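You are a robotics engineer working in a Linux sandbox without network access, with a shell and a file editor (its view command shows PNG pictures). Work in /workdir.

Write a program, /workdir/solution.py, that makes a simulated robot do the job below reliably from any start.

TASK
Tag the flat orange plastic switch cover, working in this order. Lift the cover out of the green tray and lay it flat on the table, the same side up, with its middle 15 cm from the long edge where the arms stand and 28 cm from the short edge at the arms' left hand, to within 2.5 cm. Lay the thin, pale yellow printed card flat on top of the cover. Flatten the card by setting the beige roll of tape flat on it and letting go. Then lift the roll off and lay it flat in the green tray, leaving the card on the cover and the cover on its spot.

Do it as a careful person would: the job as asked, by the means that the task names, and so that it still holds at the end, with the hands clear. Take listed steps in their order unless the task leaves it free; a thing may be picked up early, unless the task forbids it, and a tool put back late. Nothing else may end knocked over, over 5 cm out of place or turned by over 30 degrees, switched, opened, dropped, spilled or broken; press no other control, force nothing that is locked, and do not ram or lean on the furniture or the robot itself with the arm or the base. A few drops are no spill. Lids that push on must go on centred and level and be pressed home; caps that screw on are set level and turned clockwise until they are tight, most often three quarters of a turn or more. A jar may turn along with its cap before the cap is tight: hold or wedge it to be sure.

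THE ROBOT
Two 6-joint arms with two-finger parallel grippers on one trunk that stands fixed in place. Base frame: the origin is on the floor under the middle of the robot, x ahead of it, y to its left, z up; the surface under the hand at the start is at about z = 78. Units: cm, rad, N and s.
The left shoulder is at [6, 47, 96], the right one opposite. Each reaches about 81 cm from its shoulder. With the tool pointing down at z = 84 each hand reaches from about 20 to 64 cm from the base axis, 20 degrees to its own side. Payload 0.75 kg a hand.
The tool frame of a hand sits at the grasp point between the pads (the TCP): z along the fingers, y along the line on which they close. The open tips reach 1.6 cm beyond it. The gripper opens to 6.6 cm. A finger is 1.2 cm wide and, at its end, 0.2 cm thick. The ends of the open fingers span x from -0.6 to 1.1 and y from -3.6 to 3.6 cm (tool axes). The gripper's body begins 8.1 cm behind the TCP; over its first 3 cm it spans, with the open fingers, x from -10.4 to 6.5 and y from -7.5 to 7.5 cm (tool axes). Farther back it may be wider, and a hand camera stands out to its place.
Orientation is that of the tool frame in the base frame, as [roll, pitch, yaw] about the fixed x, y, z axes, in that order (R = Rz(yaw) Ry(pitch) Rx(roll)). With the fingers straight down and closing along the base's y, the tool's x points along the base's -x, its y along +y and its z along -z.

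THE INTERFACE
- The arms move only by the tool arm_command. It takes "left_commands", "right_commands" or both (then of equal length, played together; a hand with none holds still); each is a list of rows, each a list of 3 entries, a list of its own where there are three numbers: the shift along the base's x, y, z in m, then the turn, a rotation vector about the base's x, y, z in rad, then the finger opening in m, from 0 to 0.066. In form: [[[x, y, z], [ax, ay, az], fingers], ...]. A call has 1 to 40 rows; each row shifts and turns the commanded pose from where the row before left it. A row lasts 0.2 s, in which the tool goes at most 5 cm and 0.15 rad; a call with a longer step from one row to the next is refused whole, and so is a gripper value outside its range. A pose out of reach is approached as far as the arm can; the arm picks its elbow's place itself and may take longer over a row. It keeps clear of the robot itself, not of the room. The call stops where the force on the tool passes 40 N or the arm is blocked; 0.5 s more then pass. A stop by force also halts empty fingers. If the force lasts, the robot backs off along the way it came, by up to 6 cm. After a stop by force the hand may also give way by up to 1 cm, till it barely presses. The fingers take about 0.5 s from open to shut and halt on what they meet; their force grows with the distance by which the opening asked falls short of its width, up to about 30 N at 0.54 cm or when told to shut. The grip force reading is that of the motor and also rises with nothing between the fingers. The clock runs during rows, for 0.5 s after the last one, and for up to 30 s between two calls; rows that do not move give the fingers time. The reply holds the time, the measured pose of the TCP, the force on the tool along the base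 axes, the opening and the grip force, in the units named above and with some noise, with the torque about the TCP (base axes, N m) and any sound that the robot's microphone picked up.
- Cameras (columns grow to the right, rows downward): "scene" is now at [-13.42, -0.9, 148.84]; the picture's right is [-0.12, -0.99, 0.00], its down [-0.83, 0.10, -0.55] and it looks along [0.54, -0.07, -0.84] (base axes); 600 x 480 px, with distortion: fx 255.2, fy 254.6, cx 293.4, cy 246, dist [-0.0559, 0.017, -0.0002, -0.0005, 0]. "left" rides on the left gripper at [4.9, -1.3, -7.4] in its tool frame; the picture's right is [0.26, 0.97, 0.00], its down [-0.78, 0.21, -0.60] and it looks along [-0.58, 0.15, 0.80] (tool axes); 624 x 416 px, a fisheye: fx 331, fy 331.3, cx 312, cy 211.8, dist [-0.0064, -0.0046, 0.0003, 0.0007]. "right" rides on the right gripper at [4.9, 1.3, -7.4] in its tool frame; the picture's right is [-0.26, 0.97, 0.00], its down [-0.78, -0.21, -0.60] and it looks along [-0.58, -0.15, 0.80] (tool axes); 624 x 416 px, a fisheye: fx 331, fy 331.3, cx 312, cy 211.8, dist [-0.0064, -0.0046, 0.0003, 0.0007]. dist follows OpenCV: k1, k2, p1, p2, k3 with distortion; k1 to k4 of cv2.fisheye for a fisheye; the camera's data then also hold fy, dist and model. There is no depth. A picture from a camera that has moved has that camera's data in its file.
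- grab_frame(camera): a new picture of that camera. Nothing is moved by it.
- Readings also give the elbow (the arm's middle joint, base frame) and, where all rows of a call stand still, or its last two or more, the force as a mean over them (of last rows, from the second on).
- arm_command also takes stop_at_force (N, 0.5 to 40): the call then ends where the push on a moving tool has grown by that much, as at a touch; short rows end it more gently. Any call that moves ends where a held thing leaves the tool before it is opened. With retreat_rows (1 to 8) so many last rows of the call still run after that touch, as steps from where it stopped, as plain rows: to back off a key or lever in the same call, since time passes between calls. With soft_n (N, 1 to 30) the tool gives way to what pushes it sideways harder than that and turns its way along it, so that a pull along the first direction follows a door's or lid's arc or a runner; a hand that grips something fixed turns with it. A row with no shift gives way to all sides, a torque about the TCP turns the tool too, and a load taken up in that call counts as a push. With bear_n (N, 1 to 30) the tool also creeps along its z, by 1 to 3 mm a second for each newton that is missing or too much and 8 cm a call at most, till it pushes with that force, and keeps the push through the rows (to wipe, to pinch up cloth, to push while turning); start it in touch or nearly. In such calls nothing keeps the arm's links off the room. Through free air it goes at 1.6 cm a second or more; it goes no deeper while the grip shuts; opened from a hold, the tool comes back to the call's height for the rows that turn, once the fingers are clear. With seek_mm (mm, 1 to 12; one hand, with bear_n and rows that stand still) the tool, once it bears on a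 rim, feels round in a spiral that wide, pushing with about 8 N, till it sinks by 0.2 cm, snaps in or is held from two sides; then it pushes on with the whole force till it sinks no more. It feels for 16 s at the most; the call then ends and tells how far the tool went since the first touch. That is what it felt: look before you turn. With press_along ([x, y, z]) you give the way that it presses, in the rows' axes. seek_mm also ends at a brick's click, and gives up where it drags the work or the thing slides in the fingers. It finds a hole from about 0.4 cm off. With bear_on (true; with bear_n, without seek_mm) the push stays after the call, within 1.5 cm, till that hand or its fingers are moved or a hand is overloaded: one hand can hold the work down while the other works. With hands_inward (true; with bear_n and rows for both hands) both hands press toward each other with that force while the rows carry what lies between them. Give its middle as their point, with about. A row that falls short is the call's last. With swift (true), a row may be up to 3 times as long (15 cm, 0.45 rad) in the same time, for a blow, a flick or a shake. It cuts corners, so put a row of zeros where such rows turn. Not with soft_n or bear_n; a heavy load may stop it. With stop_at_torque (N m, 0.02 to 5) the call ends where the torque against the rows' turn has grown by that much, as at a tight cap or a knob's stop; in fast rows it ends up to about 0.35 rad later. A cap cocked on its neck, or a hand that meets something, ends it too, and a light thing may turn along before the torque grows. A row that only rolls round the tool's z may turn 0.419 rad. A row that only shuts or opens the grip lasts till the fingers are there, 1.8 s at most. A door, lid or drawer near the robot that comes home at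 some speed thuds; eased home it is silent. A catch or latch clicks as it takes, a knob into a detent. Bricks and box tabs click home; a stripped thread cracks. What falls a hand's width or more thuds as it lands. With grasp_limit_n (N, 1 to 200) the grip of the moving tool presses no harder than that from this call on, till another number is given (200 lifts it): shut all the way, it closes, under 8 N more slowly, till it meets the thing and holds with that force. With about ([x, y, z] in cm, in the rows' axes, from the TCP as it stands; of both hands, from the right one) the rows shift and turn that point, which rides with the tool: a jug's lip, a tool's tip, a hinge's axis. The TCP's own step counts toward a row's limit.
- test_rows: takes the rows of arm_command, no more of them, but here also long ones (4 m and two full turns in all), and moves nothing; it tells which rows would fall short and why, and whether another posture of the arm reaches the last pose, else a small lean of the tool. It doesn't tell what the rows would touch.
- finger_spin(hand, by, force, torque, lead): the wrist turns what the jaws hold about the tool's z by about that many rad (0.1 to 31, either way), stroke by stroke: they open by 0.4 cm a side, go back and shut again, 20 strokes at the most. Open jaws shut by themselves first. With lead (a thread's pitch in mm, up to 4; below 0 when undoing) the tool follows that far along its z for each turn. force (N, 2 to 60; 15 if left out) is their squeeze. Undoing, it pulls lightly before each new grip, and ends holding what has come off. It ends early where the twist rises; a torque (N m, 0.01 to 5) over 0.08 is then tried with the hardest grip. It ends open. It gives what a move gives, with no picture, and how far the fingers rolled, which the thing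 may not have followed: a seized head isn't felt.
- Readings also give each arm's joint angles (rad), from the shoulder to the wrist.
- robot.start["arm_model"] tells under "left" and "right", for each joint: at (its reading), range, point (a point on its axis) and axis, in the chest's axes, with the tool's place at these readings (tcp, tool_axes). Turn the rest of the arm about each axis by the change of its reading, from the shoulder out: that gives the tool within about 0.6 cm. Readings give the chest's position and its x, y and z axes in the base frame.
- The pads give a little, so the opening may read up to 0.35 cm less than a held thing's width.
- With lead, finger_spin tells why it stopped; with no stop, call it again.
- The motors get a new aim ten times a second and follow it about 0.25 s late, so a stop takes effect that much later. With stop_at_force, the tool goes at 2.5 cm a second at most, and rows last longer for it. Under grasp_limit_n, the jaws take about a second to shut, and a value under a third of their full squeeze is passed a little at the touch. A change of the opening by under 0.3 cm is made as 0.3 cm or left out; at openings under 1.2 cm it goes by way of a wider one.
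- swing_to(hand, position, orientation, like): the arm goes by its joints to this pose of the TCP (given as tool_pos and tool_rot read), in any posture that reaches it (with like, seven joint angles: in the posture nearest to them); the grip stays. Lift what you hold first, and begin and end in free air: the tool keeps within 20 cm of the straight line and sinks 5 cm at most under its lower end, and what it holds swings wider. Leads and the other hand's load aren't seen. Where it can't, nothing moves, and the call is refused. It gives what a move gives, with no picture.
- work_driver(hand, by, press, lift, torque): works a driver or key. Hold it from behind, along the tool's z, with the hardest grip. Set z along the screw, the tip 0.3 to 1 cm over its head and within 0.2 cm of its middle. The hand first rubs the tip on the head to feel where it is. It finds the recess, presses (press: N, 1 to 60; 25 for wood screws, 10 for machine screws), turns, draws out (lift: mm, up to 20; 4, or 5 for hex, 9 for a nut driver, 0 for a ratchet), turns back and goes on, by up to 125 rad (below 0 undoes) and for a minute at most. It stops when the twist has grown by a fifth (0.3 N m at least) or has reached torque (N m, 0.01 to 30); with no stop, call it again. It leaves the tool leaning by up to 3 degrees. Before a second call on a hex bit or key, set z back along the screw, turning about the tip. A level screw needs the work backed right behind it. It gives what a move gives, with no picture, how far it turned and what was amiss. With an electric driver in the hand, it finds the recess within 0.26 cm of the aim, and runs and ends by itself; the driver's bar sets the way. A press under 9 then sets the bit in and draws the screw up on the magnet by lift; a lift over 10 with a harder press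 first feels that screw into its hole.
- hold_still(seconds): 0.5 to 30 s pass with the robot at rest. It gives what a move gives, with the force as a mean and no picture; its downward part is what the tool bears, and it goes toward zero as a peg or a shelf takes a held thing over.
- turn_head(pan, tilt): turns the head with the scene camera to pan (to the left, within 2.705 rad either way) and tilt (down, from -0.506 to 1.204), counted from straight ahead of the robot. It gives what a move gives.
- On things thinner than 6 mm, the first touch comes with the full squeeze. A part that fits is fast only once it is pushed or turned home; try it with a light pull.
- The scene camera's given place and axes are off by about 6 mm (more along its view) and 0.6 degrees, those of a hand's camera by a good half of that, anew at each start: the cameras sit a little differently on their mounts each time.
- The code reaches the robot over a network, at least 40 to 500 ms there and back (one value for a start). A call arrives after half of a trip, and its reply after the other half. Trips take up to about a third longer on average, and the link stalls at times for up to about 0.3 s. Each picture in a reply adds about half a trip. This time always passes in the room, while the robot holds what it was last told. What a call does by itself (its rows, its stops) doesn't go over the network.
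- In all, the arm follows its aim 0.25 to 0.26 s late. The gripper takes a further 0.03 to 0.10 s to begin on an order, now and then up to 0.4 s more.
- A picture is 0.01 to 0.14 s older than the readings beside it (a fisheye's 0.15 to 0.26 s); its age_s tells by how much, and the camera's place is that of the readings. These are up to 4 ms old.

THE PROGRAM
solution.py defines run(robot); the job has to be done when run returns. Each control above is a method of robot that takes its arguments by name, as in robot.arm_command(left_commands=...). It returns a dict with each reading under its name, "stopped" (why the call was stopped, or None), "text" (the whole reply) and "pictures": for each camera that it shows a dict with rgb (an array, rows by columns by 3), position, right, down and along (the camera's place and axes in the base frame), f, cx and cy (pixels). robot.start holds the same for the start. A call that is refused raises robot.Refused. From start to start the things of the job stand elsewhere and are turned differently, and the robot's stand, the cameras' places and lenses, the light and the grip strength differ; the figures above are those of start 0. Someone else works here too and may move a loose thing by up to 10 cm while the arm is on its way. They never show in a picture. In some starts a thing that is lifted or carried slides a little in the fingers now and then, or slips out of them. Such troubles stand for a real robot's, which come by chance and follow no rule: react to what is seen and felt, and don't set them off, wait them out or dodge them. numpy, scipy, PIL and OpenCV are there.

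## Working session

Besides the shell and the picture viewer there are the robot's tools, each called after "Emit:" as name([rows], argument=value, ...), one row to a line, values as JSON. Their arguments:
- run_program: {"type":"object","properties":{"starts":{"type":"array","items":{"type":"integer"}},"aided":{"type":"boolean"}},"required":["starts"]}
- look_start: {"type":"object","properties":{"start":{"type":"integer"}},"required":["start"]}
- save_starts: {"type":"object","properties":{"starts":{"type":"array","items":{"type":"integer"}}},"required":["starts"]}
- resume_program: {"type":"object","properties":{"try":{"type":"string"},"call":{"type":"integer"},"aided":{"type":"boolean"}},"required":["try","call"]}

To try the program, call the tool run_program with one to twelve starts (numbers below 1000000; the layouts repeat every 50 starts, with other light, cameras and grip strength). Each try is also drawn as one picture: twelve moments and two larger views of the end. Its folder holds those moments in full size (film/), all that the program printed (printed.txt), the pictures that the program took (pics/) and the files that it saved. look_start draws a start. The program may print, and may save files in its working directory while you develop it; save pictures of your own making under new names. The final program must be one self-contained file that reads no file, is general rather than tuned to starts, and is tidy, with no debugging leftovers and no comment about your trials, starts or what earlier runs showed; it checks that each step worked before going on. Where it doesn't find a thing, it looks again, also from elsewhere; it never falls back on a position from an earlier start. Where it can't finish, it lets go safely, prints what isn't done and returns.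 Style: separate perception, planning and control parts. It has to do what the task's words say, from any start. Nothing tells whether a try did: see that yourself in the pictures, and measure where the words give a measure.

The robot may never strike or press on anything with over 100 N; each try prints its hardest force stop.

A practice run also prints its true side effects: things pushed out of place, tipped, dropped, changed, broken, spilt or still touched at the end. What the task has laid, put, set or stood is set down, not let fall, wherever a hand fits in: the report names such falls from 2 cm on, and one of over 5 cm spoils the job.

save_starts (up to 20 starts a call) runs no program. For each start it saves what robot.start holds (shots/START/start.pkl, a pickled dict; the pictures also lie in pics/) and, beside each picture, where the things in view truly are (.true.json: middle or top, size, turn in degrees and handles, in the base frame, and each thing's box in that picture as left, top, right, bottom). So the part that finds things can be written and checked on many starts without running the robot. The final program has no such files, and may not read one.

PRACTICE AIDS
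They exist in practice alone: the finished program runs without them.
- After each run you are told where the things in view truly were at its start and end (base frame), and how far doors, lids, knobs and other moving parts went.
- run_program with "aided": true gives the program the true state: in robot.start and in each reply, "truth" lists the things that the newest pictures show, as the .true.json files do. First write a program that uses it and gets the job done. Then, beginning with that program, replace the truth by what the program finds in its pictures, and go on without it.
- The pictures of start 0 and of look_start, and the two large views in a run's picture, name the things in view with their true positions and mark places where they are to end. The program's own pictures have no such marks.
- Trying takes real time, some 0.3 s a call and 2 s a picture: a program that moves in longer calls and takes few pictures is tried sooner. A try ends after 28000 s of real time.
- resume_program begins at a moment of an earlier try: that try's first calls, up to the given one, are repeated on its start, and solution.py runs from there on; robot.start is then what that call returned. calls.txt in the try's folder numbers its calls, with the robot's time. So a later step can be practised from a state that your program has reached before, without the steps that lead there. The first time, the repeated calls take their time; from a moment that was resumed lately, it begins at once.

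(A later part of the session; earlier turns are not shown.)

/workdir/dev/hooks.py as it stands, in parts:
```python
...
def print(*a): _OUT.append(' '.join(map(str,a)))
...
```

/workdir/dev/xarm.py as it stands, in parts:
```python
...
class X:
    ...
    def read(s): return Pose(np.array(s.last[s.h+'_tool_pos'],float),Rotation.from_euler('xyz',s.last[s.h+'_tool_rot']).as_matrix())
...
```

View /tmp/m3.png

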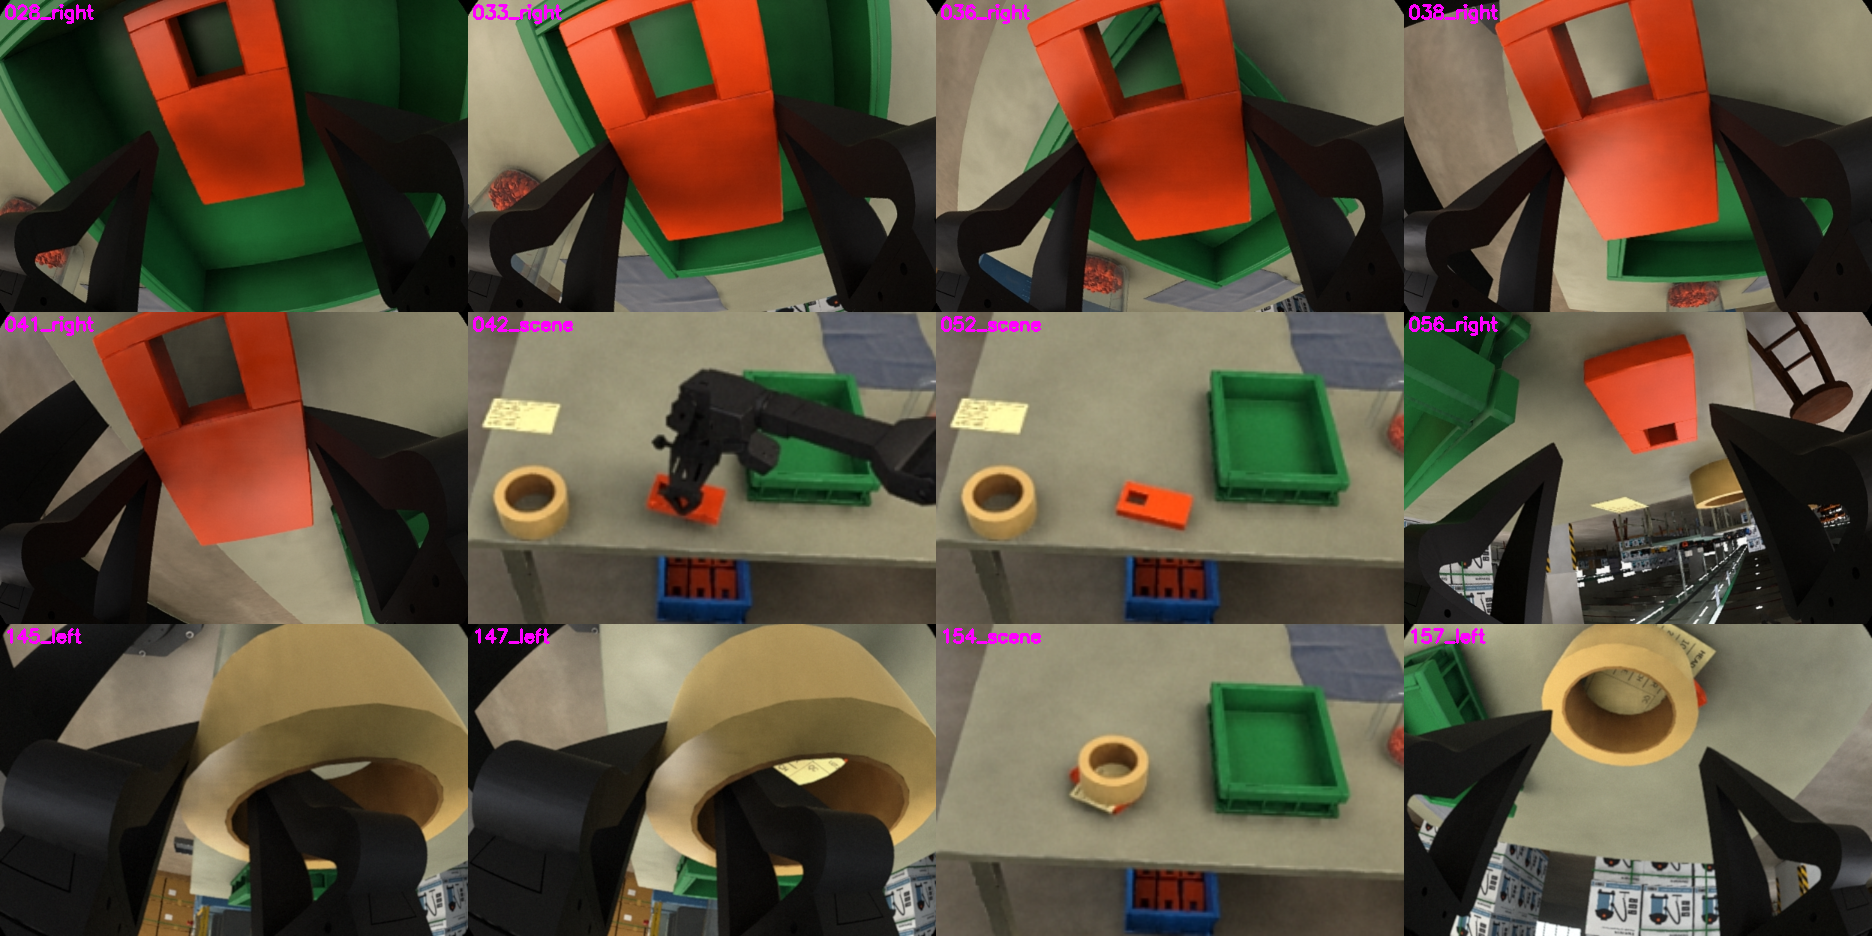

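```bash
cd /workdir && sed -n 1857,1905p solution.py && sed -n 2060,2134p solution.py && grep -n -i "open(\|truth\|pickle\|imwrite\|np.save\|trial\|start [0-9]" solution.py; python3 -c "import ast;ast.parse(open('solution.py').read());print('ok')"; cmp solution.py runs/050_start49/solution.py && echo "same as tested"
```

```text
        arm.glide(arm.pose.shifted(-7.0 * arm.pose.axes[:, 2]), speed=1.2)

    def bring(self, shape, position, yaw=None):
        """Brings a thing to a position, or to where the other arm can take it on."""
        for _ in range(2):      # a thing that turns out to lean needs another plan
            leg = plan_transfer(self.planners, self.scene, shape, position, yaw)
            if leg is None:
                raise Blocked(f"no way was found to move the {shape.name}")
            self.scene = self.scene.with_pose(shape, leg.pick)
            self.approach(leg.side, viewpoint(leg.pick.axes @ leg.grip.axes, self.scene.top(shape)), shape)
            if abs(self.scene.poses[shape].tilt - leg.pick.tilt) < 0.1:
                break
        self.pick(shape, leg.grip)
        try:
            self.put(leg.place, leg.grip)
        except SupportGone:
            self.put(Pose(self.surveyed.poses[shape].position, leg.pick.axes).levelled(), leg.grip)
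            raise

    def clear_roll(self):
        position = plan_clearing(self.planners, self.scene)
        if position is None:
            raise Setback("no free place was found for the roll")
        self.bring(ROLL, position)

    def flatten_card(self):
        self.bring(ROLL, (self.scene.top(COVER) + self.scene.poses[CARD].position) / 2)

    def stow_roll(self):
        self.bring(ROLL, self.scene.poses[TRAY].place([0.0, 0.0, TRAY.floor]))

    def lay_cover(self):
        """Brings the cover to its spot. Where no hand fits around it, slides it, or the card out of its way."""
        scene = self.scene
        try:
            self.bring(COVER, scene.spot, scene.poses[CARD].yaw + 0.8)
        except Blocked:
            if scene.lies_on(COVER) is TRAY and scene.apart(COVER, TRAY) > 1.0:
                self.slide(COVER, plan_centring)
            elif plan_cover_shift(self.planners, scene).cost < np.inf:
                self.slide(COVER, plan_cover_shift)
                self.dropped.discard(COVER)
            elif min(flat_distance(scene.poses[CARD].position, scene.spot), scene.apart(CARD, COVER)) < 15.0:
                self.slide(CARD, plan_drag)
            else:
                raise

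    # Sliding and pushing



class Job:
    """Decides from each survey what has to be done next."""

    def __init__(self, robot):
        self.handler = Handler(robot)
        self.flattened = False
        self.room_made = 0      # how often the roll has been moved to make room
        self.undone = STEPS

    def next_action(self, scene):
        """Notes which steps aren't done and gives the action that serves the first of them; None when all is done."""
        handler = self.handler
        off_spot = flat_distance(scene.spot, scene.poses[COVER].position)
        laid = scene.overlaps(CARD, COVER)
        weighted = scene.overlaps(ROLL, CARD) or scene.overlaps(ROLL, COVER)
        leeway = 2.2 if weighted else 1.8 if self.flattened else 1.5
        flat = scene.lies_on(CARD) is COVER and scene.apart(CARD, COVER) < leeway
        if flat and scene.lies_on(ROLL) is COVER and scene.apart(ROLL, CARD) < 2.2 and ROLL not in handler.dropped:
            self.flattened = True
        elif not laid:
            self.flattened = False
        off_walls = -TRAY.hollow.side_distance(scene.poses[TRAY].local(scene.poses[ROLL].position))
        stowed = scene.lies_on(ROLL) is TRAY and off_walls > ROLL.width / 2 - 0.3 and ROLL not in handler.dropped
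        self.undone = [step for step, done in zip(STEPS, (off_spot < 2.5, flat, self.flattened, stowed)) if not done]

        if weighted and not flat:
            return handler.clear_roll
        if not laid:
            return handler.lay_cover if off_spot > 1.3 or COVER in handler.dropped else handler.move_card
        if not flat:
            return handler.nudge_card if scene.lies_on(CARD) is COVER else handler.withdraw_cover
        if off_spot > 1.8 and not weighted:
            return handler.shift_stack
        if not self.flattened:
            return handler.flatten_card
        return None if stowed else handler.stow_roll

    def advance(self):
        """Surveys the table and carries out one action. Tells whether the job is done."""
        action = self.next_action(self.handler.survey())
        if action is None:
            return True
        try:
            action()
        except Blocked:
            if self.room_made == 2 or self.handler.survey().lies_on(ROLL) is not TABLE:
                raise
            self.handler.clear_roll()
            self.room_made += 1
        for planner in self.handler.planners:
            planner.shunned.clear()
        return False


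def run(robot):
    job = Job(robot)
    failures = 0
    for _ in range(MOST_ACTIONS):
        try:
            if job.advance():
                print("Done.")
                return
            failures = 0
        except Exception as trouble:        # whatever has gone wrong, nothing may stay in a hand
            print(f"{type(trouble).__name__}: {trouble}")
            failures += 1
            with suppress(Setback, robot.Refused):
                job.handler.let_go()
            if failures == MOST_FAILURES_IN_A_ROW:
                break
    with suppress(Setback, robot.Refused):
        job.handler.park()
    print("Not done: " + ("; ".join(job.undone) or "a last check of the table") + ".")
ok
same as tested
```

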